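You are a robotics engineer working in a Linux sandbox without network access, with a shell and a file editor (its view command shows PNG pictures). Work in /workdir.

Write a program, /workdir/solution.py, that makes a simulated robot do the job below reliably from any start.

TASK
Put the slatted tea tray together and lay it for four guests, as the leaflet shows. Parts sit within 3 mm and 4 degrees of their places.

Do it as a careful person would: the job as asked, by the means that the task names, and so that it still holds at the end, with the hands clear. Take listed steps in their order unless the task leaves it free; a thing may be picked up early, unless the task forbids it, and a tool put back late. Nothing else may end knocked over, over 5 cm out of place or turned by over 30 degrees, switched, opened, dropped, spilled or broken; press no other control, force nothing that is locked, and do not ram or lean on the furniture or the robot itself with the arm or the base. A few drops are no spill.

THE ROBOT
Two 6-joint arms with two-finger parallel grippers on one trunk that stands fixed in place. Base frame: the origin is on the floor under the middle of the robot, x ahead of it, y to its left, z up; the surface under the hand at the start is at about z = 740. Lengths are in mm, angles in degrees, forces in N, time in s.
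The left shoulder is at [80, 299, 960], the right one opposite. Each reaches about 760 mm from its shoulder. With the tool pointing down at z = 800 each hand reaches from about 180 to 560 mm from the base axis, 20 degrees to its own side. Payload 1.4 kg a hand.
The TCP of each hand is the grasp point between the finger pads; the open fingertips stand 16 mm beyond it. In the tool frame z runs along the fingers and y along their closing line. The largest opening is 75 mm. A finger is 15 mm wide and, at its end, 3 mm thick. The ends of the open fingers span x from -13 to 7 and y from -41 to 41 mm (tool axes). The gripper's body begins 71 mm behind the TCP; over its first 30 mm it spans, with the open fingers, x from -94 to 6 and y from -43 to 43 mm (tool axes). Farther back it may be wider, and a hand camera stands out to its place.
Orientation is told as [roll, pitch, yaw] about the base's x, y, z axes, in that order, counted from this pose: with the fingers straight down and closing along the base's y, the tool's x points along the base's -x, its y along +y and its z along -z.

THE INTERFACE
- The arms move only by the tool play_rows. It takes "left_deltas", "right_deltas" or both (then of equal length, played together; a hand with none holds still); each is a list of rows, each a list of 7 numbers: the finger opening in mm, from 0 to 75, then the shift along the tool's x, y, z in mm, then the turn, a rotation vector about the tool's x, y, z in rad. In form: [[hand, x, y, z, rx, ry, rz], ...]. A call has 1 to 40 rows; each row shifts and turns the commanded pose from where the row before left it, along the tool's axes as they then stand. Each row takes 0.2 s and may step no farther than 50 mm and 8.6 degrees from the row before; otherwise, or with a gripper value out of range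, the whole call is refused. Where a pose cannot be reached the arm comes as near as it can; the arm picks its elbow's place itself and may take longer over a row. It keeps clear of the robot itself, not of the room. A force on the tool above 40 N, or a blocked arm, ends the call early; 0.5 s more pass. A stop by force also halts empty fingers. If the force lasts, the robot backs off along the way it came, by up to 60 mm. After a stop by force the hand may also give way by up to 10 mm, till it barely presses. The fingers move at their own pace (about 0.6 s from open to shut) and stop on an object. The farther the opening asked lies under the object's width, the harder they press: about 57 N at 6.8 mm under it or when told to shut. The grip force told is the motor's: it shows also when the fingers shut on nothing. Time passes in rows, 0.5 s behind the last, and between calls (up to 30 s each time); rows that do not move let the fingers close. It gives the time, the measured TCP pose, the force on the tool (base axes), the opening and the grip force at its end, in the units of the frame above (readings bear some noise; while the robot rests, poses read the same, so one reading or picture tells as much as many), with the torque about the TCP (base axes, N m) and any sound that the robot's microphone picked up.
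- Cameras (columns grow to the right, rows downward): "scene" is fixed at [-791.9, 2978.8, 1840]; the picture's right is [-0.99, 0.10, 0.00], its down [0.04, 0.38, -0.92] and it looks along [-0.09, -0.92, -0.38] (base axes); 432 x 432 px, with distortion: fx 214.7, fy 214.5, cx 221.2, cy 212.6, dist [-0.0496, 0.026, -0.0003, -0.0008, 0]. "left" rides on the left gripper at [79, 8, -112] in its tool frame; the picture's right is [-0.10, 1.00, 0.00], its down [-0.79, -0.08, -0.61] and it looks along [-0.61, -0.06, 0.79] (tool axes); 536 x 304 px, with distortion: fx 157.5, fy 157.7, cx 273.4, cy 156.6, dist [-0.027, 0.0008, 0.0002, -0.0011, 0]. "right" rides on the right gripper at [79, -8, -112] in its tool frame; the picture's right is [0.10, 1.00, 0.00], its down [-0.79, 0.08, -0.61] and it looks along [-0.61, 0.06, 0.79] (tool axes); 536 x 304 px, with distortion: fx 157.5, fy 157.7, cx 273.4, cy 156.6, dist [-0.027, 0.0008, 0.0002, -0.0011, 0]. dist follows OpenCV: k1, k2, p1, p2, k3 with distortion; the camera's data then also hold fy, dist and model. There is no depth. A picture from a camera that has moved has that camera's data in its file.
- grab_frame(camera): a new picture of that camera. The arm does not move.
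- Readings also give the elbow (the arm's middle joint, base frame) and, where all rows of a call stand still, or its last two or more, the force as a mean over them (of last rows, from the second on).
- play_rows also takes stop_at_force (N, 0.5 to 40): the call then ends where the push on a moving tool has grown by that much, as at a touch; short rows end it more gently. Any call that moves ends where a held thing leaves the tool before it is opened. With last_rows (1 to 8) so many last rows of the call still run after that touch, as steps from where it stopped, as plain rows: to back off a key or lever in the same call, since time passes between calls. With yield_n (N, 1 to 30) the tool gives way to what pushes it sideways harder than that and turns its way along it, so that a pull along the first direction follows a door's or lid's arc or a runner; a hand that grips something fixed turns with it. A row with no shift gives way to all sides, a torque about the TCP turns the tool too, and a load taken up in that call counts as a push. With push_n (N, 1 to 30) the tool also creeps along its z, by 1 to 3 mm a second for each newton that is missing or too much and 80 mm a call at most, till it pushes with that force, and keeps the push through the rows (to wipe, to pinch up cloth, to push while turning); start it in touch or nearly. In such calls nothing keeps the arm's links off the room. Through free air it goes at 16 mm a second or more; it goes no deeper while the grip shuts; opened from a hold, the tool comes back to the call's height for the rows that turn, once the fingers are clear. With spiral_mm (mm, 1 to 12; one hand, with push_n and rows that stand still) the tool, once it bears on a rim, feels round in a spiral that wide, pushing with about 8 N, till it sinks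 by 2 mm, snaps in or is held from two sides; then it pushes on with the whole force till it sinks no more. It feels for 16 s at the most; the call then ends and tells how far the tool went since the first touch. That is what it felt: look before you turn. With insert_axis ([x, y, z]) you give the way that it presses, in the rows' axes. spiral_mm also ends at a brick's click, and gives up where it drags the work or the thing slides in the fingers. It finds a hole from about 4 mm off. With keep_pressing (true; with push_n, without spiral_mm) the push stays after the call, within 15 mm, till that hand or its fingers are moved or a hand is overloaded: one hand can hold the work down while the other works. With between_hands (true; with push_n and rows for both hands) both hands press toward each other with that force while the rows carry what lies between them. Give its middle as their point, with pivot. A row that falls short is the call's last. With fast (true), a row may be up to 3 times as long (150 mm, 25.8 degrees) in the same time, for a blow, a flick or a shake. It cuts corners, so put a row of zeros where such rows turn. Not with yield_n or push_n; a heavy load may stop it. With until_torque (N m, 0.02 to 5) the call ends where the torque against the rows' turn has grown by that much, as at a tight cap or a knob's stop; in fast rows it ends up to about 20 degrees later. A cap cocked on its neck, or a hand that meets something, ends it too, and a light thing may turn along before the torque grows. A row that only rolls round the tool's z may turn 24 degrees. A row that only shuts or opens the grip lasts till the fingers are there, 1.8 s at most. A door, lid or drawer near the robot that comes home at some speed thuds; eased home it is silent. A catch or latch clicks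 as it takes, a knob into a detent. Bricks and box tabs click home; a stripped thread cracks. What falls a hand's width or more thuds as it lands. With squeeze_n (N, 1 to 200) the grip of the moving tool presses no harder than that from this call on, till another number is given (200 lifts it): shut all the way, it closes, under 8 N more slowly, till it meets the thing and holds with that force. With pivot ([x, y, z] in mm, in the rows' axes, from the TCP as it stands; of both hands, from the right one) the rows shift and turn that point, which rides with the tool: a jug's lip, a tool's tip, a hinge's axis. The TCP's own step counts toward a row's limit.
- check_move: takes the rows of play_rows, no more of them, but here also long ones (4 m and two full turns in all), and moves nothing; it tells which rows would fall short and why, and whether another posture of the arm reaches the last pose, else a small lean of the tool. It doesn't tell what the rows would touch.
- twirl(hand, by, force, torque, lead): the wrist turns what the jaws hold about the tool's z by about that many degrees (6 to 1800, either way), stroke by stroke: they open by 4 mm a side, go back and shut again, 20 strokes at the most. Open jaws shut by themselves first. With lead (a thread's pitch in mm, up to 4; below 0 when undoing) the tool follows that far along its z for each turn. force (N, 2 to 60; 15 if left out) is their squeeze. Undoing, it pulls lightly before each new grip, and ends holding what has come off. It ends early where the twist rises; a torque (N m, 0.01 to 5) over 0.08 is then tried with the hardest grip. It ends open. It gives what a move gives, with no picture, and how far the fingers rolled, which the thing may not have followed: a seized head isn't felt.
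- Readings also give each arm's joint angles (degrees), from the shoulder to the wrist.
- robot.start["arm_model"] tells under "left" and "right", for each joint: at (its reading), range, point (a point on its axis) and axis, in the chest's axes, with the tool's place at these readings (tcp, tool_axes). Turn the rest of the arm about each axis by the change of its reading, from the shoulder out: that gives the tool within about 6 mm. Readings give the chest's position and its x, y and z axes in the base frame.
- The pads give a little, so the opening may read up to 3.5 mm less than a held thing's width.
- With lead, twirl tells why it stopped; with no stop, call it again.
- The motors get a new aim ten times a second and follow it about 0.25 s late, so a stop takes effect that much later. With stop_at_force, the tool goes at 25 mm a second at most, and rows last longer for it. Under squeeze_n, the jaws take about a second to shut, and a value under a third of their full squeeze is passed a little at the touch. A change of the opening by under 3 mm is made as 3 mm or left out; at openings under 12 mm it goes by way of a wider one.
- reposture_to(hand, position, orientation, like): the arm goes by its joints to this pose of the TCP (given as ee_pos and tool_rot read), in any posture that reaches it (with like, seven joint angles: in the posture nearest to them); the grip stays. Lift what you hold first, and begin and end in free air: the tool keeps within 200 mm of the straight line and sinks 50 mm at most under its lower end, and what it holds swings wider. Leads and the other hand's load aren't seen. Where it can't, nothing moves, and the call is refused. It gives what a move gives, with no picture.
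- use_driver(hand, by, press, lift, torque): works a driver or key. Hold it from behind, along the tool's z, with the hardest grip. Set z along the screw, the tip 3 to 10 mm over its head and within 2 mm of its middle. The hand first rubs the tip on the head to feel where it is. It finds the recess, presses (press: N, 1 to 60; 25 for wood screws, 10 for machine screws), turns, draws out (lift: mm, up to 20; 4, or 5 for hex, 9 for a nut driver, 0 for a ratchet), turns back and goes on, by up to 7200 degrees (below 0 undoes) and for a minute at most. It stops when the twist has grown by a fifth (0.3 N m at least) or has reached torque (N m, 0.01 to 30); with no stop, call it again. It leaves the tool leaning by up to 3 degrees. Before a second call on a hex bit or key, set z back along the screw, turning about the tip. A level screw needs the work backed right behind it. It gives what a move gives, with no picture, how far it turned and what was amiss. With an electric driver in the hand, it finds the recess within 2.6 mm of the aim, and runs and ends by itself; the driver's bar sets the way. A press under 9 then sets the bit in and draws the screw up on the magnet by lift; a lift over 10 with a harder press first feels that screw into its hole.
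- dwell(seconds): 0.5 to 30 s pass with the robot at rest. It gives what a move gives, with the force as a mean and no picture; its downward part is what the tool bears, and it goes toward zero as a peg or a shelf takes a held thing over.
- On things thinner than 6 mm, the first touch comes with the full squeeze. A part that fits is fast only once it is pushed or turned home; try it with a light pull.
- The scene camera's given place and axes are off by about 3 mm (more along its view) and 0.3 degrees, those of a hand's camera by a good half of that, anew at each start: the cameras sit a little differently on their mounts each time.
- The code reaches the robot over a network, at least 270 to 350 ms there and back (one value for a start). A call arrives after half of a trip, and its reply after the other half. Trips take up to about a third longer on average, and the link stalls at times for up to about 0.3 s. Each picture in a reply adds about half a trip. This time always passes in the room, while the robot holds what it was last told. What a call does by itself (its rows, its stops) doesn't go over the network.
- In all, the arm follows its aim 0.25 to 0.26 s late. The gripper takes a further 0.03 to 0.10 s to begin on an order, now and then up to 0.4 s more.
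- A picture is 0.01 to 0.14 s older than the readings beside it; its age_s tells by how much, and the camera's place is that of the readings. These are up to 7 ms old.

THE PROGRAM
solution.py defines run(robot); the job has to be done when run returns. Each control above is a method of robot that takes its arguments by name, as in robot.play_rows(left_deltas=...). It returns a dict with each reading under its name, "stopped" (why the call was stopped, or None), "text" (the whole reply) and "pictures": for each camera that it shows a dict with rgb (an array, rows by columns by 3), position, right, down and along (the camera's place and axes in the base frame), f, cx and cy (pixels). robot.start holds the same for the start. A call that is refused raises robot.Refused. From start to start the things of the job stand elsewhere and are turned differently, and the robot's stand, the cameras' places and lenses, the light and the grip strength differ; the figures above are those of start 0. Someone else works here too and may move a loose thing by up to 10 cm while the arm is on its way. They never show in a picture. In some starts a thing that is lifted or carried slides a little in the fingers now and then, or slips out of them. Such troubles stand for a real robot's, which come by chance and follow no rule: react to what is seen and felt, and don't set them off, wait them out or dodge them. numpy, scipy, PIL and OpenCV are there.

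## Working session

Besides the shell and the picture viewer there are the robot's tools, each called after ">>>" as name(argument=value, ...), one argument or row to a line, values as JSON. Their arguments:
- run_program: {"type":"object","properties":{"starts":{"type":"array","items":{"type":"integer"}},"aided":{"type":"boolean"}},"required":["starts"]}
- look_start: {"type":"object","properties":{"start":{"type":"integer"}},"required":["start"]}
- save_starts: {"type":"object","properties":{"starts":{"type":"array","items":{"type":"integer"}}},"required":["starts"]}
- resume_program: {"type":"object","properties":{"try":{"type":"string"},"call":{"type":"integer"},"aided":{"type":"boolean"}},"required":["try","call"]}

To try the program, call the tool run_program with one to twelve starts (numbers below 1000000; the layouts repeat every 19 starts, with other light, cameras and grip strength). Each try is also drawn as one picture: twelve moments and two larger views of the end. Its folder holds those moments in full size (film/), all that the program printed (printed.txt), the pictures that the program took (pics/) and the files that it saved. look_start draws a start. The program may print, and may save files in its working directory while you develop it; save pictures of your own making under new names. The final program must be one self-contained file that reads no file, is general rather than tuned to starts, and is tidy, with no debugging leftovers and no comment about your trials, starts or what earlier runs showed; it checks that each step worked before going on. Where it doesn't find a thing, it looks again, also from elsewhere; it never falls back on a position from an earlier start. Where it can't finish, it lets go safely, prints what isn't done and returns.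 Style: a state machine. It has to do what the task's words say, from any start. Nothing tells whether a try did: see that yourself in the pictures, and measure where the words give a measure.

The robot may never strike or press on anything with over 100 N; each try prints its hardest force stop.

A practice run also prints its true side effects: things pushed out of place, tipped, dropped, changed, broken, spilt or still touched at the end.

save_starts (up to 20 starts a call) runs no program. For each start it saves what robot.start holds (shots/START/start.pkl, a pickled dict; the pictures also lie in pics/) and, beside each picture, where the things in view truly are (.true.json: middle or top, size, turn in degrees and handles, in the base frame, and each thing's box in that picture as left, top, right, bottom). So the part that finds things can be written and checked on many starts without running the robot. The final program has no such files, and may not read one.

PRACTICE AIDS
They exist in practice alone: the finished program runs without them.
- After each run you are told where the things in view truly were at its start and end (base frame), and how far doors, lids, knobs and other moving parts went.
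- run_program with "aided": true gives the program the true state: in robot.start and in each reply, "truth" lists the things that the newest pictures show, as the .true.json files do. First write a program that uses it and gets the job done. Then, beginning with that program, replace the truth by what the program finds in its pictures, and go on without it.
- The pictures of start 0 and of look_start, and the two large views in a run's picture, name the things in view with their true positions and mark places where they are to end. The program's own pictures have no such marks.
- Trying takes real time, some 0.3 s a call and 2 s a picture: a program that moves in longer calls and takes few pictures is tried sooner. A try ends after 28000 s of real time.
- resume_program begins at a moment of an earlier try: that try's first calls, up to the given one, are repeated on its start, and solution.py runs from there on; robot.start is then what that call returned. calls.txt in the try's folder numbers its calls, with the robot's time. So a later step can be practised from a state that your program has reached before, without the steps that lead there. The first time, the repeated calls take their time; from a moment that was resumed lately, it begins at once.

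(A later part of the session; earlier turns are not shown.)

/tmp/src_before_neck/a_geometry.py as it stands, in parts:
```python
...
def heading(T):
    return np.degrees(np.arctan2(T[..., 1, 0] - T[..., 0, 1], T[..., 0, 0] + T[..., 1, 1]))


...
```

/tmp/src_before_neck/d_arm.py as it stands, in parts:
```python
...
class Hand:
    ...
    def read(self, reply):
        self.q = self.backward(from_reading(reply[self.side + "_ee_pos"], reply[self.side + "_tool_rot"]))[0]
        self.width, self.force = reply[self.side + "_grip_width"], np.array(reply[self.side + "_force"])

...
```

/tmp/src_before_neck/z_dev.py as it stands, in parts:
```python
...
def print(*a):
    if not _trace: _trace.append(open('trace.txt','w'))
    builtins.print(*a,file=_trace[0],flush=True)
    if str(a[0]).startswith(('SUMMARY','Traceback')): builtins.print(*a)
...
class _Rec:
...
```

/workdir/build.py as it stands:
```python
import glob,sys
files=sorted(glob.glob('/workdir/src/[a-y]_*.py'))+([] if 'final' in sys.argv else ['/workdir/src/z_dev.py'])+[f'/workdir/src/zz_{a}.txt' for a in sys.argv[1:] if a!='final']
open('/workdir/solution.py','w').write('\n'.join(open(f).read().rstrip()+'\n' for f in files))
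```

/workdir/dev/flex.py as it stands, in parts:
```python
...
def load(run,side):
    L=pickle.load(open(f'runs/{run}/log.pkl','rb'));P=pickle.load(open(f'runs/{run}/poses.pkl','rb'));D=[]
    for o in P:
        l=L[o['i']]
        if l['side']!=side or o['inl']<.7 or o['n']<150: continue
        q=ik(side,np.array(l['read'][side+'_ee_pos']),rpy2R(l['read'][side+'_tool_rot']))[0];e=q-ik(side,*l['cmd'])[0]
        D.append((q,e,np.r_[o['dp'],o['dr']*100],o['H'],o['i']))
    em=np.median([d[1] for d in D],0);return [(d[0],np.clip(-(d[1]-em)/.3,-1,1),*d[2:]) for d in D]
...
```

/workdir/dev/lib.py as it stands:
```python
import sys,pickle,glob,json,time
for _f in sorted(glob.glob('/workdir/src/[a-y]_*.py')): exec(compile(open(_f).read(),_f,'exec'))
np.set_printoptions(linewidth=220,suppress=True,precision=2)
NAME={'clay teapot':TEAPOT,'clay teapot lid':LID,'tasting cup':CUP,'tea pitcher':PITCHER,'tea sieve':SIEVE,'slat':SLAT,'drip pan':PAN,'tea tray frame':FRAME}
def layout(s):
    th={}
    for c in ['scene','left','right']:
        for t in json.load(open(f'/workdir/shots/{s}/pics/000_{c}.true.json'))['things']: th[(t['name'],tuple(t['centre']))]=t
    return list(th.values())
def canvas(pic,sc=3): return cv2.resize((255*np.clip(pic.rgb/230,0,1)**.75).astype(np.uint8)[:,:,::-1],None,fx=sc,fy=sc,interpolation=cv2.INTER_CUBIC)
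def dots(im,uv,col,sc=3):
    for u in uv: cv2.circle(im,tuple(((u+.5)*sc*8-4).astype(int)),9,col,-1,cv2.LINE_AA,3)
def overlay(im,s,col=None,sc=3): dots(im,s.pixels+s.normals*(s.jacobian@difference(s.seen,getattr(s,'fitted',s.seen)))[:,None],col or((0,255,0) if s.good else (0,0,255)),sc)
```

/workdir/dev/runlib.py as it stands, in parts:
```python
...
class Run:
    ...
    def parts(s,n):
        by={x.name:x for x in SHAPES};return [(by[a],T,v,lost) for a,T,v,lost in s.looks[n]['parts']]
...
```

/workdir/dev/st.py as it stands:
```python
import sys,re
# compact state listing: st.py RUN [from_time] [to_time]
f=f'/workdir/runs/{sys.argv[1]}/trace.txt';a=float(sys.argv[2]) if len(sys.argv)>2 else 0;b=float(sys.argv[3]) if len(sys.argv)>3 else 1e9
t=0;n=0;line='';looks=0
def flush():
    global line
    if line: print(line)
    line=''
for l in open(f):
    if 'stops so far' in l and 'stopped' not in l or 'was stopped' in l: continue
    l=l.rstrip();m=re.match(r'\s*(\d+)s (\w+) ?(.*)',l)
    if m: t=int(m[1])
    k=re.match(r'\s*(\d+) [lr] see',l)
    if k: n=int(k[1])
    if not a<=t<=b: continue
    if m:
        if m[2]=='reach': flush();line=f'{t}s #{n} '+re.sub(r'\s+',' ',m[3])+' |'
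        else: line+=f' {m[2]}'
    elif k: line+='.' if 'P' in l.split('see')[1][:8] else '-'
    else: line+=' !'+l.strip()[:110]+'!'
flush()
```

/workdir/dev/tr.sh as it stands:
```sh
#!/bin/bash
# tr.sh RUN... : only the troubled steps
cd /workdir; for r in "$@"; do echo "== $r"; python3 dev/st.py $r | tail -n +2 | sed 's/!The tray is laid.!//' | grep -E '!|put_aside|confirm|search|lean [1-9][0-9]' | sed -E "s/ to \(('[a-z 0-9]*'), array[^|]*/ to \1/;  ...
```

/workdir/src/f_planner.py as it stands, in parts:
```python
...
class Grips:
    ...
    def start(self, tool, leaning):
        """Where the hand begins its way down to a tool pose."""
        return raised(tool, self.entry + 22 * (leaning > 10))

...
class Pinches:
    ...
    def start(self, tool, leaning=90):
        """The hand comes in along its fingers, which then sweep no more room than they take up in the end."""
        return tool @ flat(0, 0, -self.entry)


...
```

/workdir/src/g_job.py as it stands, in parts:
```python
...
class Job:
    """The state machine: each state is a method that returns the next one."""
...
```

>>> resume_program(
  try="035_start224",
  call=134,
  aided=true,
)

```text
start 224: the program crashed; ended at 271 s after 0 calls; force stops 0; side effects: none; picture: runs/036_start224/film.png
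truly, at the start (base frame, mm): drip pan middle [373.0, 626.0, 752.0], turned -3.0 degrees; slat middle [286.0, 114.0, 746.0], turned 8.0 degrees; slat middle [352.0, 89.0, 746.0], turned 0.0 degrees; slat middle [412.0, 102.0, 746.0], turned -3.0 degrees; slat middle [470.0, 107.0, 746.0], turned 5.0 degrees; slat middle [526.0, 82.0, 746.0], turned 3.0 degrees; slat middle [662.0, 7.0, 746.0], turned -128.0 degrees; clay teapot middle [376.0, 779.0, 768.0], turned -42.0 degrees; clay teapot lid middle [633.0, 619.0, 754.0], turned 2.0 degrees; tea pitcher middle [503.0, -83.0, 773.0], turned 50.0 degrees; tea sieve middle [305.0, -74.0, 753.0], turned -69.0 degrees; tasting cup middle [578.0, 542.0, 756.0], turned -98.0 degrees; tasting cup middle [502.0, 392.0, 756.0], turned -90.0 degrees; tasting cup middle [587.0, 470.0, 756.0], turned 4.0 degrees; tasting cup middle [578.0, 384.0, 756.0], turned 115.0 degrees; tea tray frame middle [370.0, 350.0, 764.0], turned -90.0 degrees
truly, at the end (base frame, mm): drip pan middle [373.0, 626.0, 752.0], turned -3.0 degrees; slat middle [470.0, 107.0, 746.0], turned 5.0 degrees; slat middle [526.0, 82.0, 746.0], turned 3.0 degrees; slat middle [662.0, 7.0, 746.0], turned -128.0 degrees; clay teapot middle [333.0, 748.0, 768.0], turned 120.0 degrees; clay teapot lid middle [633.0, 619.0, 754.0], turned 2.0 degrees; tea pitcher middle [503.0, -83.0, 773.0], turned 50.0 degrees; tasting cup middle [578.0, 542.0, 756.0], turned -98.0 degrees; tasting cup middle [502.0, 392.0, 756.0], turned -90.0 degrees; tasting cup middle [587.0, 470.0, 756.0], turned 4.0 degrees; tasting cup middle [610.0, 284.0, 761.0], turned 41.0 degrees; tea tray frame middle [370.0, 350.0, 764.0], turned -90.0 degrees; leaflet middle [740.0, 335.0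, 873.0], turned -94.0 degrees; jasmine middle [425.0, -690.0, 758.0], turned -65.0 degrees; oolong middle [355.0, -775.0, 758.0], turned -90.0 degrees
Traceback (most recent call last):
  File "solution.py", line 2302, in run
    rec=_Rec(robot);job=Job(rec);job._state='';job._tr=job._n=0;looks=[];look=job.world.look
                        ~~~^^^^^
  File "solution.py", line 1878, in __init__
    self.robot, self.hands = robot, [Hand(robot, "left"), Hand(robot, "right")]
                                                          ~~~~^^^^^^^^^^^^^^^^
  File "solution.py", line 719, in __init__
    shot = robot.start["pictures"][side]
           ~~~~~~~~~~~~~~~~~~~~~~~^^^^^^
KeyError: 'right'
```

>>> resume_program(
  try="033_start204",
  call=493,
  aided=true,
)

```text
start 204: the program crashed; ended at 730 s after 0 calls; force stops 0; side effects: none; picture: runs/037_start204/film.png
truly, at the start (base frame, mm): drip pan middle [387.0, 640.0, 752.0], turned 6.0 degrees; slat middle [262.0, 65.0, 746.0], turned -1.0 degrees; slat middle [347.0, 84.0, 746.0], turned 7.0 degrees; slat middle [407.0, 71.0, 746.0], turned 2.0 degrees; slat middle [457.0, 74.0, 746.0], turned 1.0 degrees; slat middle [590.0, 176.0, 746.0], turned 4.0 degrees; slat middle [672.0, 21.0, 746.0], turned 65.0 degrees; clay teapot middle [318.0, 802.0, 768.0], turned -173.0 degrees; clay teapot lid middle [579.0, 779.0, 754.0], turned 101.0 degrees; tea pitcher middle [509.0, -69.0, 773.0], turned -110.0 degrees; tea sieve middle [355.0, -92.0, 753.0], turned -160.0 degrees; tasting cup middle [532.0, 453.0, 756.0], turned -165.0 degrees; tasting cup middle [570.0, 564.0, 756.0], turned -4.0 degrees; tasting cup middle [524.0, 339.0, 756.0], turned 107.0 degrees; tasting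 cup middle [510.0, 200.0, 756.0], turned 7.0 degrees; tea tray frame middle [370.0, 350.0, 764.0], turned -90.0 degrees
truly, at the end (base frame, mm): drip pan middle [370.0, 351.0, 760.0], turned 90.0 degrees; slat middle [370.0, 450.0, 782.0], turned 90.0 degrees; slat middle [369.0, 410.0, 782.0], turned 90.0 degrees; clay teapot middle [365.0, 564.0, 768.0], turned -145.0 degrees; clay teapot lid middle [579.0, 779.0, 754.0], turned 101.0 degrees; tea pitcher middle [405.0, 289.0, 821.0], turned 89.0 degrees; tasting cup middle [532.0, 453.0, 756.0], turned -165.0 degrees; tasting cup middle [570.0, 564.0, 756.0], turned -4.0 degrees; tasting cup middle [524.0, 339.0, 756.0], turned 107.0 degrees; tea tray frame middle [370.0, 350.0, 764.0], turned -90.0 degrees; leaflet middle [759.0, 443.0, 873.0], turned -79.0 degrees; jasmine middle [425.0, -690.0, 758.0], turned -65.0 degrees; oolong middle [355.0, -775.0, 758.0], turned -90.0 degrees
Traceback (most recent call last):
  File "solution.py", line 2302, in run
    rec=_Rec(robot);job=Job(rec);job._state='';job._tr=job._n=0;looks=[];look=job.world.look
                        ~~~^^^^^
  File "solution.py", line 1878, in __init__
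    self.robot, self.hands = robot, [Hand(robot, "left"), Hand(robot, "right")]
                                                          ~~~~^^^^^^^^^^^^^^^^
  File "solution.py", line 719, in __init__
    shot = robot.start["pictures"][side]
           ~~~~~~~~~~~~~~~~~~~~~~~^^^^^^
KeyError: 'right'
```

```bash
cd /workdir && python3 - <<'E'
p='src/z_dev.py';s=open(p).read()
s=s.replace("    rec=_Rec(robot);job=Job(rec)","""    if not all(k in robot.start.get('pictures',{}) for k in('left','right')):
        pics={k:(o:=robot.grab_frame(camera=k))['pictures'][k] for k in('left','right')};robot.start={**robot.start,**o,'pictures':pics}
    rec=_Rec(robot);job=Job(rec)""")
open(p,'w').write(s)
E
python3 build.py
```

```text
(no output)
```

>>> resume_program(
  try="035_start224",
  call=134,
  aided=true,
)

```text
start 224: the program ran to its end; ended at 1430 s after 760 calls; force stops 0; side effects: none; picture: runs/038_start224/film.png
truly, at the start (base frame, mm): drip pan middle [373.0, 626.0, 752.0], turned -3.0 degrees; slat middle [286.0, 114.0, 746.0], turned 8.0 degrees; slat middle [352.0, 89.0, 746.0], turned 0.0 degrees; slat middle [412.0, 102.0, 746.0], turned -3.0 degrees; slat middle [470.0, 107.0, 746.0], turned 5.0 degrees; slat middle [526.0, 82.0, 746.0], turned 3.0 degrees; slat middle [662.0, 7.0, 746.0], turned -128.0 degrees; clay teapot middle [376.0, 779.0, 768.0], turned -42.0 degrees; clay teapot lid middle [633.0, 619.0, 754.0], turned 2.0 degrees; tea pitcher middle [503.0, -83.0, 773.0], turned 50.0 degrees; tea sieve middle [305.0, -74.0, 753.0], turned -69.0 degrees; tasting cup middle [578.0, 542.0, 756.0], turned -98.0 degrees; tasting cup middle [502.0, 392.0, 756.0], turned -90.0 degrees; tasting cup middle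 [587.0, 470.0, 756.0], turned 4.0 degrees; tasting cup middle [578.0, 384.0, 756.0], turned 115.0 degrees; tea tray frame middle [370.0, 350.0, 764.0], turned -90.0 degrees
truly, at the end (base frame, mm): drip pan middle [369.0, 349.0, 760.0], turned 90.0 degrees; slat middle [370.0, 330.0, 782.0], turned 90.0 degrees; slat middle [370.0, 370.0, 782.0], turned 90.0 degrees; slat middle [370.0, 450.0, 782.0], turned 90.0 degrees; slat middle [370.0, 410.0, 782.0], turned 90.0 degrees; slat middle [371.0, 290.0, 782.0], turned 90.0 degrees; slat middle [371.0, 251.0, 782.0], turned -90.0 degrees; clay teapot middle [404.0, 409.0, 816.0], turned -90.0 degrees; clay teapot lid middle [404.0, 410.0, 851.0], turned -157.0 degrees; tea pitcher middle [406.0, 290.0, 821.0], turned 89.0 degrees; tea sieve middle [406.0, 291.0, 853.0], turned -78.0 degrees; tasting cup middle [324.0, 319.0, 804.0], turned -147.0 degrees; tasting cup middle [322.0, 443.0, 804.0], turned -69.0 degrees; tasting cup middle [324.0, 381.0, 804.0], turned 16.0 degrees; tasting cup middle [324.0, 257.0, 804.0], turned 39.0 degrees; tea tray frame middle [370.0, 350.0, 764.0], turned -90.0 degrees
SUMMARY troubles 0 states 189 [('cup 1', 2)] undone []
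```

>>> resume_program(
  try="033_start204",
  call=493,
  aided=true,
)

```text
start 204: the program ran to its end; ended at 1305 s after 281 calls; force stops 0; side effects: none; picture: runs/039_start204/film.png
truly, at the start (base frame, mm): drip pan middle [387.0, 640.0, 752.0], turned 6.0 degrees; slat middle [262.0, 65.0, 746.0], turned -1.0 degrees; slat middle [347.0, 84.0, 746.0], turned 7.0 degrees; slat middle [407.0, 71.0, 746.0], turned 2.0 degrees; slat middle [457.0, 74.0, 746.0], turned 1.0 degrees; slat middle [590.0, 176.0, 746.0], turned 4.0 degrees; slat middle [672.0, 21.0, 746.0], turned 65.0 degrees; clay teapot middle [318.0, 802.0, 768.0], turned -173.0 degrees; clay teapot lid middle [579.0, 779.0, 754.0], turned 101.0 degrees; tea pitcher middle [509.0, -69.0, 773.0], turned -110.0 degrees; tea sieve middle [355.0, -92.0, 753.0], turned -160.0 degrees; tasting cup middle [532.0, 453.0, 756.0], turned -165.0 degrees; tasting cup middle [570.0, 564.0, 756.0], turned -4.0 degrees; tasting cup middle [524.0, 339.0, 756.0], turned 107.0 degrees; tasting cup middle [510.0, 200.0, 756.0], turned 7.0 degrees; tea tray frame middle [370.0, 350.0, 764.0], turned -90.0 degrees
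truly, at the end (base frame, mm): tea pitcher middle [405.0, 289.0, 821.0], turned 89.0 degrees; tea tray frame middle [370.0, 350.0, 764.0], turned -90.0 degrees; jasmine middle [425.0, -690.0, 758.0], turned -65.0 degrees; oolong middle [355.0, -775.0, 758.0], turned -90.0 degrees
SUMMARY troubles 0 states 21 [('drip pan', 0), ('slat 1', 0), ('slat 2', 0), ('slat 3', 0), ('slat 4', 0), ('slat 5', 0), ('slat 6', 0), ('pitcher', 0), ('teapot', 0), ('sieve', 0), ('lid', 0), ('cup 1', 0), ('cup 2', 0), ('cup 3', 0), ('cup 4', 0)] undone ['drip pan', 'slat 1', 'slat 2', 'slat 3', 'slat 4', 'slat 5', 'slat 6', 'pitcher', 'teapot', 'sieve', 'lid', 'cup 1', 'cup 2', 'cup 3', 'cup 4']
```

```bash
cd /workdir && cat > src/zz_from.txt <<'E'
def DEV(job,rec):
    job.goals=[g for g in job.goals if g.shape not in (PAN,SLAT)]
E
python3 build.py from; python3 dev/st.py 038_start224 | tail -12 | cut -c1-250
```

```text
878s #404 sieve left fam 0 at [307.4 -60.2 740.4] lean 0 tilt 0 to ('sieve', array([397.3, 307.7])) |. grasp... carry.. set_down.... check..
924s #434 lid left fam 0 at [612.9 640.7 740. ] lean 0 tilt 45 to ('table', array([455., 555.])) |. grasp...... carry.. set_aside... check..
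973s #470 lid left fam 0 at [455.7 556.5 739.9] lean 0 tilt 0 to ('lid', array([393.7, 425.7])) |. grasp.. carry.. set_down... check..
1014s #494 cup 1 left fam 0 at [490.9 410.3 740. ] lean 0 tilt 0 to ('cup 1', array([311.3, 457.2])) |. grasp.... carry.. set_down.. check....
1061s #525 cup 1 left fam 0 at [310.7 455.5 788.9] lean 0 tilt 0 to ('cup 1', array([311. , 457.4])) |. grasp.. carry.. set_down.......... check..
1119s #567 cup 2 left fam 0 at [574.8 491.8 739.8] lean 0 tilt 20 to ('cup 2', array([312.5, 395.4])) |. grasp... carry.. set_down.. check..
1158s #591 cup 3 left fam 0 at [563.9 563.4 739.9] lean 0 tilt 30 to ('cup 3', array([314.4, 333.3])) |. grasp.... carry.. set_down.. check.. search....- confirm- search-----
1237s #640 cup 4 left fam 7 at [593.2 318.2 752.6] lean 60 tilt 38 to None |. !no way to take the cup to its place! search-----
1258s #652 cup 4 left fam 8 at [593.5 318.4 752.5] lean 61 tilt 24 to None |.
1266s #654 cup 4 left fam 8 at [593.8 318.4 752.5] lean 66 tilt 25 to None |. grasp.... carry. put_aside carry.. set_aside.... search-----
1325s #695 cup 4 left fam 7 at [543.1 326.9 752.9] lean 59 tilt 7 to None |. grasp..... carry. put_aside carry.. set_aside.. check..
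1376s #726 cup 4 left fam 0 at [576.4 314.6 739.9] lean 0 tilt 0 to ('cup 4', array([316.1, 271.5])) |. grasp.... carry.. set_down.. check.. inspect.. finish !The tray is laid.! !SUMMARY troubles 0 states 189 [('cup 1', 2)] undone []!
```

>>> resume_program(
  try="033_start204",
  call=493,
  aided=true,
)

```text
start 204: the program ran to its end; ended at 1095 s after 187 calls; force stops 0; side effects: none; picture: runs/040_start204/film.png
truly, at the start (base frame, mm): drip pan middle [387.0, 640.0, 752.0], turned 6.0 degrees; slat middle [262.0, 65.0, 746.0], turned -1.0 degrees; slat middle [347.0, 84.0, 746.0], turned 7.0 degrees; slat middle [407.0, 71.0, 746.0], turned 2.0 degrees; slat middle [457.0, 74.0, 746.0], turned 1.0 degrees; slat middle [590.0, 176.0, 746.0], turned 4.0 degrees; slat middle [672.0, 21.0, 746.0], turned 65.0 degrees; clay teapot middle [318.0, 802.0, 768.0], turned -173.0 degrees; clay teapot lid middle [579.0, 779.0, 754.0], turned 101.0 degrees; tea pitcher middle [509.0, -69.0, 773.0], turned -110.0 degrees; tea sieve middle [355.0, -92.0, 753.0], turned -160.0 degrees; tasting cup middle [532.0, 453.0, 756.0], turned -165.0 degrees; tasting cup middle [570.0, 564.0, 756.0], turned -4.0 degrees; tasting cup middle [524.0, 339.0, 756.0], turned 107.0 degrees; tasting cup middle [510.0, 200.0, 756.0], turned 7.0 degrees; tea tray frame middle [370.0, 350.0, 764.0], turned -90.0 degrees
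truly, at the end (base frame, mm): tea pitcher middle [405.0, 289.0, 821.0], turned 89.0 degrees; tea tray frame middle [370.0, 350.0, 764.0], turned -90.0 degrees; jasmine middle [425.0, -690.0, 758.0], turned -65.0 degrees; oolong middle [355.0, -775.0, 758.0], turned -90.0 degrees
SUMMARY troubles 0 states 21 [('pitcher', 0), ('teapot', 0), ('sieve', 0), ('lid', 0), ('cup 1', 0), ('cup 2', 0), ('cup 3', 0), ('cup 4', 0)] undone ['pitcher', 'teapot', 'sieve', 'lid', 'cup 1', 'cup 2', 'cup 3', 'cup 4']
```

```bash
cd /workdir && cut -c1-200 runs/040_start204/trace.txt | head -50; cd dev; python3 - <<'E'
from runlib import *
R=Run('040_start204');ns=sorted(R.looks)
for sh,T,v,l in R.parts(ns[-1]): print(sh.name,T[:3,3].round(),round(heading(T)),l)
E
```

```text
     0s survey 
      0 l see  4    
      0 r see  0    
      5 l see  2    
      7 l see  6    
      9 l see  6    
     11 l see  1    
     14 r see  6   ['cup'] 
     16 r see  3    
     18 r see  0    
     20 r see  0    
   770s search 
     22 r see  1    
     24 r see  2    
     26 r see  1    
     28 r see  0    
     30 r see  0    
   788s search 
     33 l see  1    
     35 l see  6   ['cup'] 
     37 l see  9    
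     39 l see  8    
     41 l see  3    
     43 l see  0    
     46 r see  6    
     48 r see  6    
     50 r see  1    
     52 r see  0    
     54 r see  0    
     56 r see  0    
   842s search 
     59 l see  1    
     61 l see  2    
     63 l see  3    
     65 l see  3    
     67 l see  0    
     69 l see  0    
     72 r see  5    
     74 r see  4    
     76 r see  0    
     78 r see  0    
     80 r see  0    
     82 r see  0    
   891s search 
     84 r see  2    
     86 r see  2    
     88 r see  1    
     90 r see  0    
     92 r see  0    
     94 r see  0    
COUNT 88 85
slat [369. 458. 740.] -89 False
slat [369. 377. 740.] -89 False
slat [368. 418. 740.] -89 False
slat [369. 256. 740.] -90 False
slat [371. 337. 740.] -90 False
pitcher [411. 290. 740.] 86 False
sieve [ 348. -107.  740.] 0 False
lid [565. 775. 740.] 0 False
cup [516. 457. 740.] 0 False
cup [555. 567. 740.] 0 False
cup [486. 216. 740.] 0 False
cup [496. 352. 740.] 0 False
```

```bash
cd /workdir && python3 build.py && python3 - <<'E'
import pickle,glob,numpy as np
n=0
for f in sorted(glob.glob('/workdir/runs/0*/log.pkl')):
    try: L=pickle.load(open(f,'rb'))
    except Exception as e: continue
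    P=[(*t['centre'][:2],t['yaw']) for l in L['looks'] for t in l['truth'] or [] if t['name']=='tea tray frame']
    if len(P)>50:
        n+=1;P=np.array(P);d=np.abs(P-P[0]).max(0)
        if d[:2].max()>3: print(f.split('/')[-2],d)
print(n)
E
```

```text
Traceback (most recent call last):
  File "<stdin>", line 6, in <module>
TypeError: list indices must be integers or slices, not str
```

>>> run_program(
  starts=[204,228,229,230,231,232],
  aided=true,
)

```text
start 204: the program ran to its end; ended at 1323 s after 926 calls; force stops 0; side effects: none; picture: runs/041_start204/film.png
truly, at the start (base frame, mm): drip pan middle [387.0, 640.0, 752.0], turned 6.0 degrees; slat middle [262.0, 65.0, 746.0], turned -1.0 degrees; slat middle [347.0, 84.0, 746.0], turned 7.0 degrees; slat middle [407.0, 71.0, 746.0], turned 2.0 degrees; slat middle [457.0, 74.0, 746.0], turned 1.0 degrees; slat middle [590.0, 176.0, 746.0], turned 4.0 degrees; slat middle [672.0, 21.0, 746.0], turned 65.0 degrees; clay teapot middle [318.0, 802.0, 768.0], turned -173.0 degrees; clay teapot lid middle [579.0, 779.0, 754.0], turned 101.0 degrees; tea pitcher middle [509.0, -69.0, 773.0], turned -110.0 degrees; tea sieve middle [355.0, -92.0, 753.0], turned -160.0 degrees; tasting cup middle [532.0, 453.0, 756.0], turned -165.0 degrees; tasting cup middle [570.0, 564.0, 756.0], turned -4.0 degrees; tasting cup middle [524.0, 339.0, 756.0], turned 107.0 degrees; tasting cup middle [510.0, 200.0, 756.0], turned 7.0 degrees; tea tray frame middle [370.0, 350.0, 764.0], turned -90.0 degrees
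truly, at the end (base frame, mm): drip pan middle [368.0, 351.0, 760.0], turned 90.0 degrees; slat middle [370.0, 450.0, 782.0], turned 90.0 degrees; slat middle [370.0, 410.0, 782.0], turned 90.0 degrees; slat middle [370.0, 370.0, 782.0], turned 90.0 degrees; slat middle [370.0, 330.0, 782.0], turned 90.0 degrees; slat middle [370.0, 290.0, 782.0], turned -90.0 degrees; slat middle [371.0, 251.0, 782.0], turned 90.0 degrees; clay teapot middle [404.0, 408.0, 816.0], turned -90.0 degrees; clay teapot lid middle [404.0, 410.0, 851.0], turned -75.0 degrees; tea pitcher middle [404.0, 289.0, 821.0], turned 88.0 degrees; tea sieve middle [404.0, 289.0, 853.0], turned -8.0 degrees; tasting cup middle [323.0, 381.0, 804.0], turned 26.0 degrees; tasting cup middle [323.0, 257.0, 804.0], turned 51.0 degrees; tasting cup middle [323.0, 442.0, 804.0], turned 138.0 degrees; tasting cup middle [324.0, 318.0, 804.0], turned 77.0 degrees; tea tray frame middle [370.0, 350.0, 764.0], turned -90.0 degrees
SUMMARY troubles 0 states 168 [('teapot', 2), ('cup 4', 2)] undone []

start 228: the program ran to its end; ended at 1217 s after 822 calls; force stops 0; side effects: none; picture: runs/041_start228/film.png
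truly, at the start (base frame, mm): drip pan middle [419.0, 589.0, 752.0], turned 2.0 degrees; slat middle [314.0, 63.0, 746.0], turned 3.0 degrees; slat middle [388.0, 90.0, 746.0], turned -7.0 degrees; slat middle [459.0, 75.0, 746.0], turned -7.0 degrees; slat middle [515.0, 99.0, 746.0], turned 0.0 degrees; slat middle [571.0, 60.0, 746.0], turned -4.0 degrees; slat middle [737.0, 167.0, 746.0], turned 94.0 degrees; clay teapot middle [436.0, 734.0, 768.0], turned -87.0 degrees; clay teapot lid middle [361.0, 767.0, 754.0], turned -117.0 degrees; tea pitcher middle [465.0, -101.0, 773.0], turned 40.0 degrees; tea sieve middle [374.0, -110.0, 753.0], turned -77.0 degrees; tasting cup middle [554.0, 397.0, 756.0], turned 27.0 degrees; tasting cup middle [596.0, 541.0, 756.0], turned -177.0 degrees; tasting cup middle [591.0, 239.0, 756.0], turned 106.0 degrees; tea tray frame middle [420.0, 350.0, 764.0], turned -90.0 degrees; jasmine middle [475.0, -690.0, 758.0], turned -65.0 degrees
truly, at the end (base frame, mm): drip pan middle [419.0, 351.0, 760.0], turned 90.0 degrees; slat middle [420.0, 450.0, 782.0], turned 90.0 degrees; slat middle [420.0, 411.0, 782.0], turned 90.0 degrees; slat middle [420.0, 370.0, 782.0], turned 90.0 degrees; slat middle [420.0, 330.0, 782.0], turned 90.0 degrees; slat middle [420.0, 291.0, 782.0], turned -90.0 degrees; slat middle [419.0, 251.0, 782.0], turned 90.0 degrees; clay teapot middle [454.0, 410.0, 816.0], turned -88.0 degrees; clay teapot lid middle [454.0, 410.0, 851.0], turned -162.0 degrees; tea pitcher middle [455.0, 290.0, 821.0], turned 90.0 degrees; tea sieve middle [455.0, 289.0, 853.0], turned 153.0 degrees; tasting cup middle [373.0, 381.0, 804.0], turned 47.0 degrees; tasting cup middle [374.0, 321.0, 804.0],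 turned 132.0 degrees; tasting cup middle [374.0, 444.0, 804.0], turned -85.0 degrees; tasting cup middle [373.0, 258.0, 804.0], turned 104.0 degrees; tea tray frame middle [420.0, 351.0, 764.0], turned -90.0 degrees
SUMMARY troubles 0 states 160 [] undone []

start 229: the program ran to its end; ended at 1006 s after 679 calls; force stops 0; side effects: none; picture: runs/041_start229/film.png
truly, at the start (base frame, mm): drip pan middle [339.0, 600.0, 752.0], turned -2.0 degrees; slat middle [231.0, 61.0, 746.0], turned -6.0 degrees; slat middle [298.0, 110.0, 746.0], turned -1.0 degrees; slat middle [352.0, 71.0, 746.0], turned 5.0 degrees; slat middle [413.0, 79.0, 746.0], turned -2.0 degrees; slat middle [464.0, 75.0, 746.0], turned 0.0 degrees; slat middle [522.0, 92.0, 746.0], turned 175.0 degrees; clay teapot middle [318.0, 859.0, 768.0], turned -161.0 degrees; clay teapot lid middle [448.0, 744.0, 754.0], turned 41.0 degrees; tea pitcher middle [545.0, -111.0, 773.0], turned -35.0 degrees; tea sieve middle [330.0, -109.0, 753.0], turned 169.0 degrees; tasting cup middle [505.0, 387.0, 756.0], turned 121.0 degrees; tasting cup middle [515.0, 544.0, 756.0], turned 67.0 degrees; tasting cup middle [487.0, 309.0, 756.0], turned -19.0 degrees; tasting cup middle [497.0, 227.0, 756.0], turned 38.0 degrees; tea tray frame middle [320.0, 350.0, 764.0], turned -90.0 degrees
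truly, at the end (base frame, mm): drip pan middle [320.0, 350.0, 760.0], turned 91.0 degrees; slat middle [321.0, 251.0, 782.0], turned 90.0 degrees; slat middle [321.0, 410.0, 782.0], turned 90.0 degrees; slat middle [320.0, 450.0, 782.0], turned 90.0 degrees; slat middle [319.0, 370.0, 782.0], turned 90.0 degrees; slat middle [321.0, 330.0, 782.0], turned 90.0 degrees; slat middle [320.0, 291.0, 782.0], turned 90.0 degrees; clay teapot middle [356.0, 409.0, 816.0], turned -90.0 degrees; clay teapot lid middle [354.0, 410.0, 851.0], turned 9.0 degrees; tea pitcher middle [356.0, 290.0, 821.0], turned 90.0 degrees; tea sieve middle [356.0, 289.0, 853.0], turned -60.0 degrees; tasting cup middle [272.0, 442.0, 804.0], turned 101.0 degrees; tasting cup middle [272.0, 256.0, 804.0], turned 175.0 degrees; tasting cup middle [272.0, 380.0, 804.0], turned 20.0 degrees; tasting cup middle [273.0, 319.0, 804.0], turned 117.0 degrees; tea tray frame middle [320.0, 350.0, 764.0], turned -90.0 degrees
SUMMARY troubles 0 states 139 [] undone []

start 230: the program ran to its end; ended at 1222 s after 800 calls; force stops 0; side effects: none; picture: runs/041_start230/film.png
truly, at the start (base frame, mm): drip pan middle [357.0, 591.0, 752.0], turned 5.0 degrees; slat middle [243.0, 313.0, 746.0], turned 3.0 degrees; slat middle [292.0, 78.0, 746.0], turned -15.0 degrees; slat middle [402.0, 83.0, 746.0], turned -6.0 degrees; slat middle [462.0, 94.0, 746.0], turned 1.0 degrees; slat middle [526.0, 107.0, 746.0], turned -6.0 degrees; slat middle [583.0, 84.0, 746.0], turned 1.0 degrees; clay teapot middle [462.0, 853.0, 768.0], turned -55.0 degrees; clay teapot lid middle [547.0, 677.0, 754.0], turned -93.0 degrees; tea pitcher middle [472.0, -67.0, 773.0], turned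 -78.0 degrees; tea sieve middle [312.0, -89.0, 753.0], turned 176.0 degrees; tasting cup middle [565.0, 609.0, 756.0], turned -2.0 degrees; tasting cup middle [571.0, 290.0, 756.0], turned 39.0 degrees; tasting cup middle [559.0, 412.0, 756.0], turned -119.0 degrees; tasting cup middle [647.0, 12.0, 756.0], turned 113.0 degrees; tea tray frame middle [370.0, 350.0, 764.0], turned -90.0 degrees
truly, at the end (base frame, mm): drip pan middle [370.0, 351.0, 760.0], turned 90.0 degrees; slat middle [371.0, 251.0, 782.0], turned 90.0 degrees; slat middle [370.0, 451.0, 782.0], turned 90.0 degrees; slat middle [370.0, 411.0, 782.0], turned 90.0 degrees; slat middle [370.0, 371.0, 782.0], turned 90.0 degrees; slat middle [371.0, 331.0, 782.0], turned -90.0 degrees; slat middle [369.0, 291.0, 782.0], turned 90.0 degrees; clay teapot middle [405.0, 409.0, 816.0], turned -90.0 degrees; clay teapot lid middle [405.0, 411.0, 851.0], turned 124.0 degrees; tea pitcher middle [405.0, 290.0, 821.0], turned 90.0 degrees; tea sieve middle [404.0, 289.0, 853.0], turned 174.0 degrees; tasting cup middle [323.0, 321.0, 804.0], turned -90.0 degrees; tasting cup middle [324.0, 381.0, 804.0], turned -108.0 degrees; tasting cup middle [321.0, 443.0, 804.0], turned -171.0 degrees; tasting cup middle [322.0, 259.0, 804.0], turned 11.0 degrees; tea tray frame middle [370.0, 350.0, 764.0], turned -90.0 degrees
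SUMMARY troubles 0 states 169 [] undone []

start 231: the program ran to its end; ended at 1638 s after 1052 calls; force stops 0; side effects: none; picture: runs/041_start231/film.png
truly, at the start (base frame, mm): drip pan middle [644.0, 195.0, 752.0], turned -52.0 degrees; slat middle [209.0, -121.0, 746.0], turned -52.0 degrees; slat middle [236.0, -198.0, 746.0], turned -44.0 degrees; slat middle [342.0, -176.0, 746.0], turned -47.0 degrees; slat middle [354.0, -240.0, 746.0], turned -49.0 degrees; slat middle [423.0, -276.0, 746.0], turned -47.0 degrees; slat middle [465.0, -411.0, 746.0], turned 32.0 degrees; clay teapot middle [802.0, 307.0, 768.0], turned 14.0 degrees; clay teapot lid middle [694.0, 362.0, 754.0], turned 7.0 degrees; tea pitcher middle [413.0, -466.0, 773.0], turned -47.0 degrees; tea sieve middle [253.0, -379.0, 753.0], turned 44.0 degrees; tasting cup middle [699.0, 1.0, 756.0], turned 34.0 degrees; tasting cup middle [635.0, -73.0, 756.0], turned -37.0 degrees; tasting cup middle [593.0, -151.0, 756.0], turned -35.0 degrees; tasting cup middle [531.0, -193.0, 756.0], turned -120.0 degrees; tea tray frame middle [474.0, 21.0, 764.0], turned -135.0 degrees
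truly, at the end (base frame, mm): drip pan middle [474.0, 21.0, 760.0], turned 45.0 degrees; slat middle [402.0, -48.0, 782.0], turned -135.0 degrees; slat middle [545.0, 91.0, 782.0], turned 45.0 degrees; slat middle [517.0, 63.0, 782.0], turned 45.0 degrees; slat middle [488.0, 36.0, 782.0], turned 45.0 degrees; slat middle [459.0, 7.0, 782.0], turned -135.0 degrees; slat middle [432.0, -21.0, 782.0], turned 45.0 degrees; clay teapot middle [541.0, 38.0, 816.0], turned -135.0 degrees; clay teapot lid middle [543.0, 38.0, 851.0], turned -18.0 degrees; tea pitcher middle [456.0, -45.0, 821.0], turned 46.0 degrees; tea sieve middle [456.0, -46.0, 853.0], turned -72.0 degrees; tasting cup middle [374.0, -12.0, 804.0], turned -13.0 degrees; tasting cup middle [418.0, 34.0, 804.0], turned 47.0 degrees; tasting cup middle [461.0, 76.0, 804.0], turned 20.0 degrees; tasting cup middle [504.0, 121.0, 804.0], turned 55.0 degrees
SUMMARY troubles 0 states 217 [('drip pan', 3), ('teapot', 2), ('cup 2', 2)] undone []

start 232: the program ran to its end; ended at 1151 s after 694 calls; force stops 0; side effects: none; picture: runs/041_start232/film.png
truly, at the start (base frame, mm): drip pan middle [326.0, 629.0, 752.0], turned 0.0 degrees; slat middle [240.0, 166.0, 746.0], turned 2.0 degrees; slat middle [295.0, 149.0, 746.0], turned 1.0 degrees; slat middle [357.0, 135.0, 746.0], turned -6.0 degrees; slat middle [415.0, 149.0, 746.0], turned 0.0 degrees; slat middle [479.0, 146.0, 746.0], turned 2.0 degrees; slat middle [609.0, 63.0, 746.0], turned 3.0 degrees; clay teapot middle [509.0, 823.0, 768.0], turned 29.0 degrees; clay teapot lid middle [235.0, 908.0, 754.0], turned 101.0 degrees; tea pitcher middle [478.0, 0.0, 773.0], turned -39.0 degrees; tea sieve middle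 [365.0, -100.0, 753.0], turned 68.0 degrees; tasting cup middle [512.0, 690.0, 756.0], turned 54.0 degrees; tasting cup middle [466.0, 481.0, 756.0], turned -119.0 degrees; tasting cup middle [460.0, 365.0, 756.0], turned -89.0 degrees; tasting cup middle [469.0, 283.0, 756.0], turned -87.0 degrees; tea tray frame middle [320.0, 400.0, 764.0], turned -90.0 degrees
truly, at the end (base frame, mm): drip pan middle [319.0, 401.0, 760.0], turned 90.0 degrees; slat middle [321.0, 342.0, 782.0], turned 90.0 degrees; slat middle [319.0, 501.0, 782.0], turned 90.0 degrees; slat middle [320.0, 462.0, 782.0], turned 90.0 degrees; slat middle [319.0, 422.0, 782.0], turned 90.0 degrees; slat middle [319.0, 382.0, 782.0], turned 90.0 degrees; slat middle [319.0, 302.0, 782.0], turned -90.0 degrees; clay teapot middle [354.0, 461.0, 816.0], turned -90.0 degrees; clay teapot lid middle [354.0, 462.0, 851.0], turned 135.0 degrees; tea pitcher middle [354.0, 340.0, 821.0], turned 90.0 degrees; tea sieve middle [354.0, 340.0, 853.0], turned 28.0 degrees; tasting cup middle [273.0, 306.0, 804.0], turned 74.0 degrees; tasting cup middle [274.0, 495.0, 804.0], turned -57.0 degrees; tasting cup middle [272.0, 370.0, 804.0], turned -46.0 degrees; tasting cup middle [272.0, 433.0, 804.0], turned -47.0 degrees; tea tray frame middle [320.0, 401.0, 764.0], turned -90.0 degrees
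SUMMARY troubles 2 states 177 [('cup 4', 2)] undone []
```

```bash
cd /workdir/dev && python3 fin.py 041; cd ..; python3 - <<'E'
import pickle,glob,numpy as np
n=0
for f in sorted(glob.glob('/workdir/runs/0*/log.pkl')):
    try: L=pickle.load(open(f,'rb'));L['looks']
    except Exception as e: continue
    P=[(*t['centre'][:2],t['yaw']) for l in L['looks'] for t in l.get('truth') or [] if t['name']=='tea tray frame']
    if len(P)>50:
        n+=1;P=np.array(P);d=np.abs(P-P[0]).max(0)
        if d[:2].max()>3: print(f.split('/')[-2],d)
print(n)
E
dev/tr.sh 041_start231 041_start232 | cut -c1-330
```

```text
041_start204 rip pan 2.2 slat 1.4 teapot 1.4 lid 1.0 pitcher 1.4/2 sieve 1.4 cup 1.4
041_start228 rip pan 1.0 slat 1.0 teapot 1.0/2 lid 1.4 pitcher 1.0 sieve 2.0 cup 1.4
041_start229 rip pan 0.0/1 slat 1.4 teapot 1.0 lid 1.0 pitcher 1.0 sieve 1.4 cup 1.4
041_start230 rip pan 1.0 slat 1.4 teapot 0.0 lid 1.0 pitcher 0.0 sieve 1.4 cup 2.2
041_start231 rip pan 1.0 slat 1.7 teapot 1.5 lid 2.9!! pitcher 1.4/1 sieve 0.7 cup 1.8
041_start232 rip pan 1.0 slat 1.4 teapot 1.4 lid 1.4 pitcher 1.4 sieve 1.4 cup 2.0
013_start8 [15.  3.  3.]
020_start8 [2. 8. 2.]
023_start3 [44. 32.  4.]
154
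== 041_start231
47s #25 drip pan left fam 0 at [634 183 740. ] lean 0 tilt 30 to 'drip pan'|. grasp..... carry.. set_down... put_aside carry.. set_aside... check..
791s #501 teapot left fam 0 at [609 284 740. ] lean 0 tilt 30 to 'teapot'|. confirm.
1531s #985 cup 4 right fam 0 at [ 514 -195. 739] lean 0 tilt 0 to 'cup 4'|. grasp...... carry.. set_down............. check.. inspect.. finish  
== 041_start232
145s #75 slat 2 left fam 0 at [354. 137 740] lean 0 tilt 0 to 'slat 2'|. grasp.. !the held thing left the tool! recover search-----
408s #236 slat 6 right fam 2 at [603 67. 739] lean 1 tilt 50 to 'table'|. grasp.... carry. put_aside carry.. set_aside... check-. confirm.
519s #300 slat 6 left fam 0 at [454 106 740] lean 0 tilt 0 to 'slat 6'|. grasp... !the held thing left the tool! recover search-----
767s #452 sieve left fam 0 at [360. -97 740. ] lean 0 tilt 0 to 'sieve'|. grasp..... carry.. set_down... check.. confirm.
1088s #653 cup 4 left fam 0 at [269 312 788] lean 0 tilt 10 to 'cup 4'|. grasp.. carry.. set_down........ check.. inspect.. finish  
```

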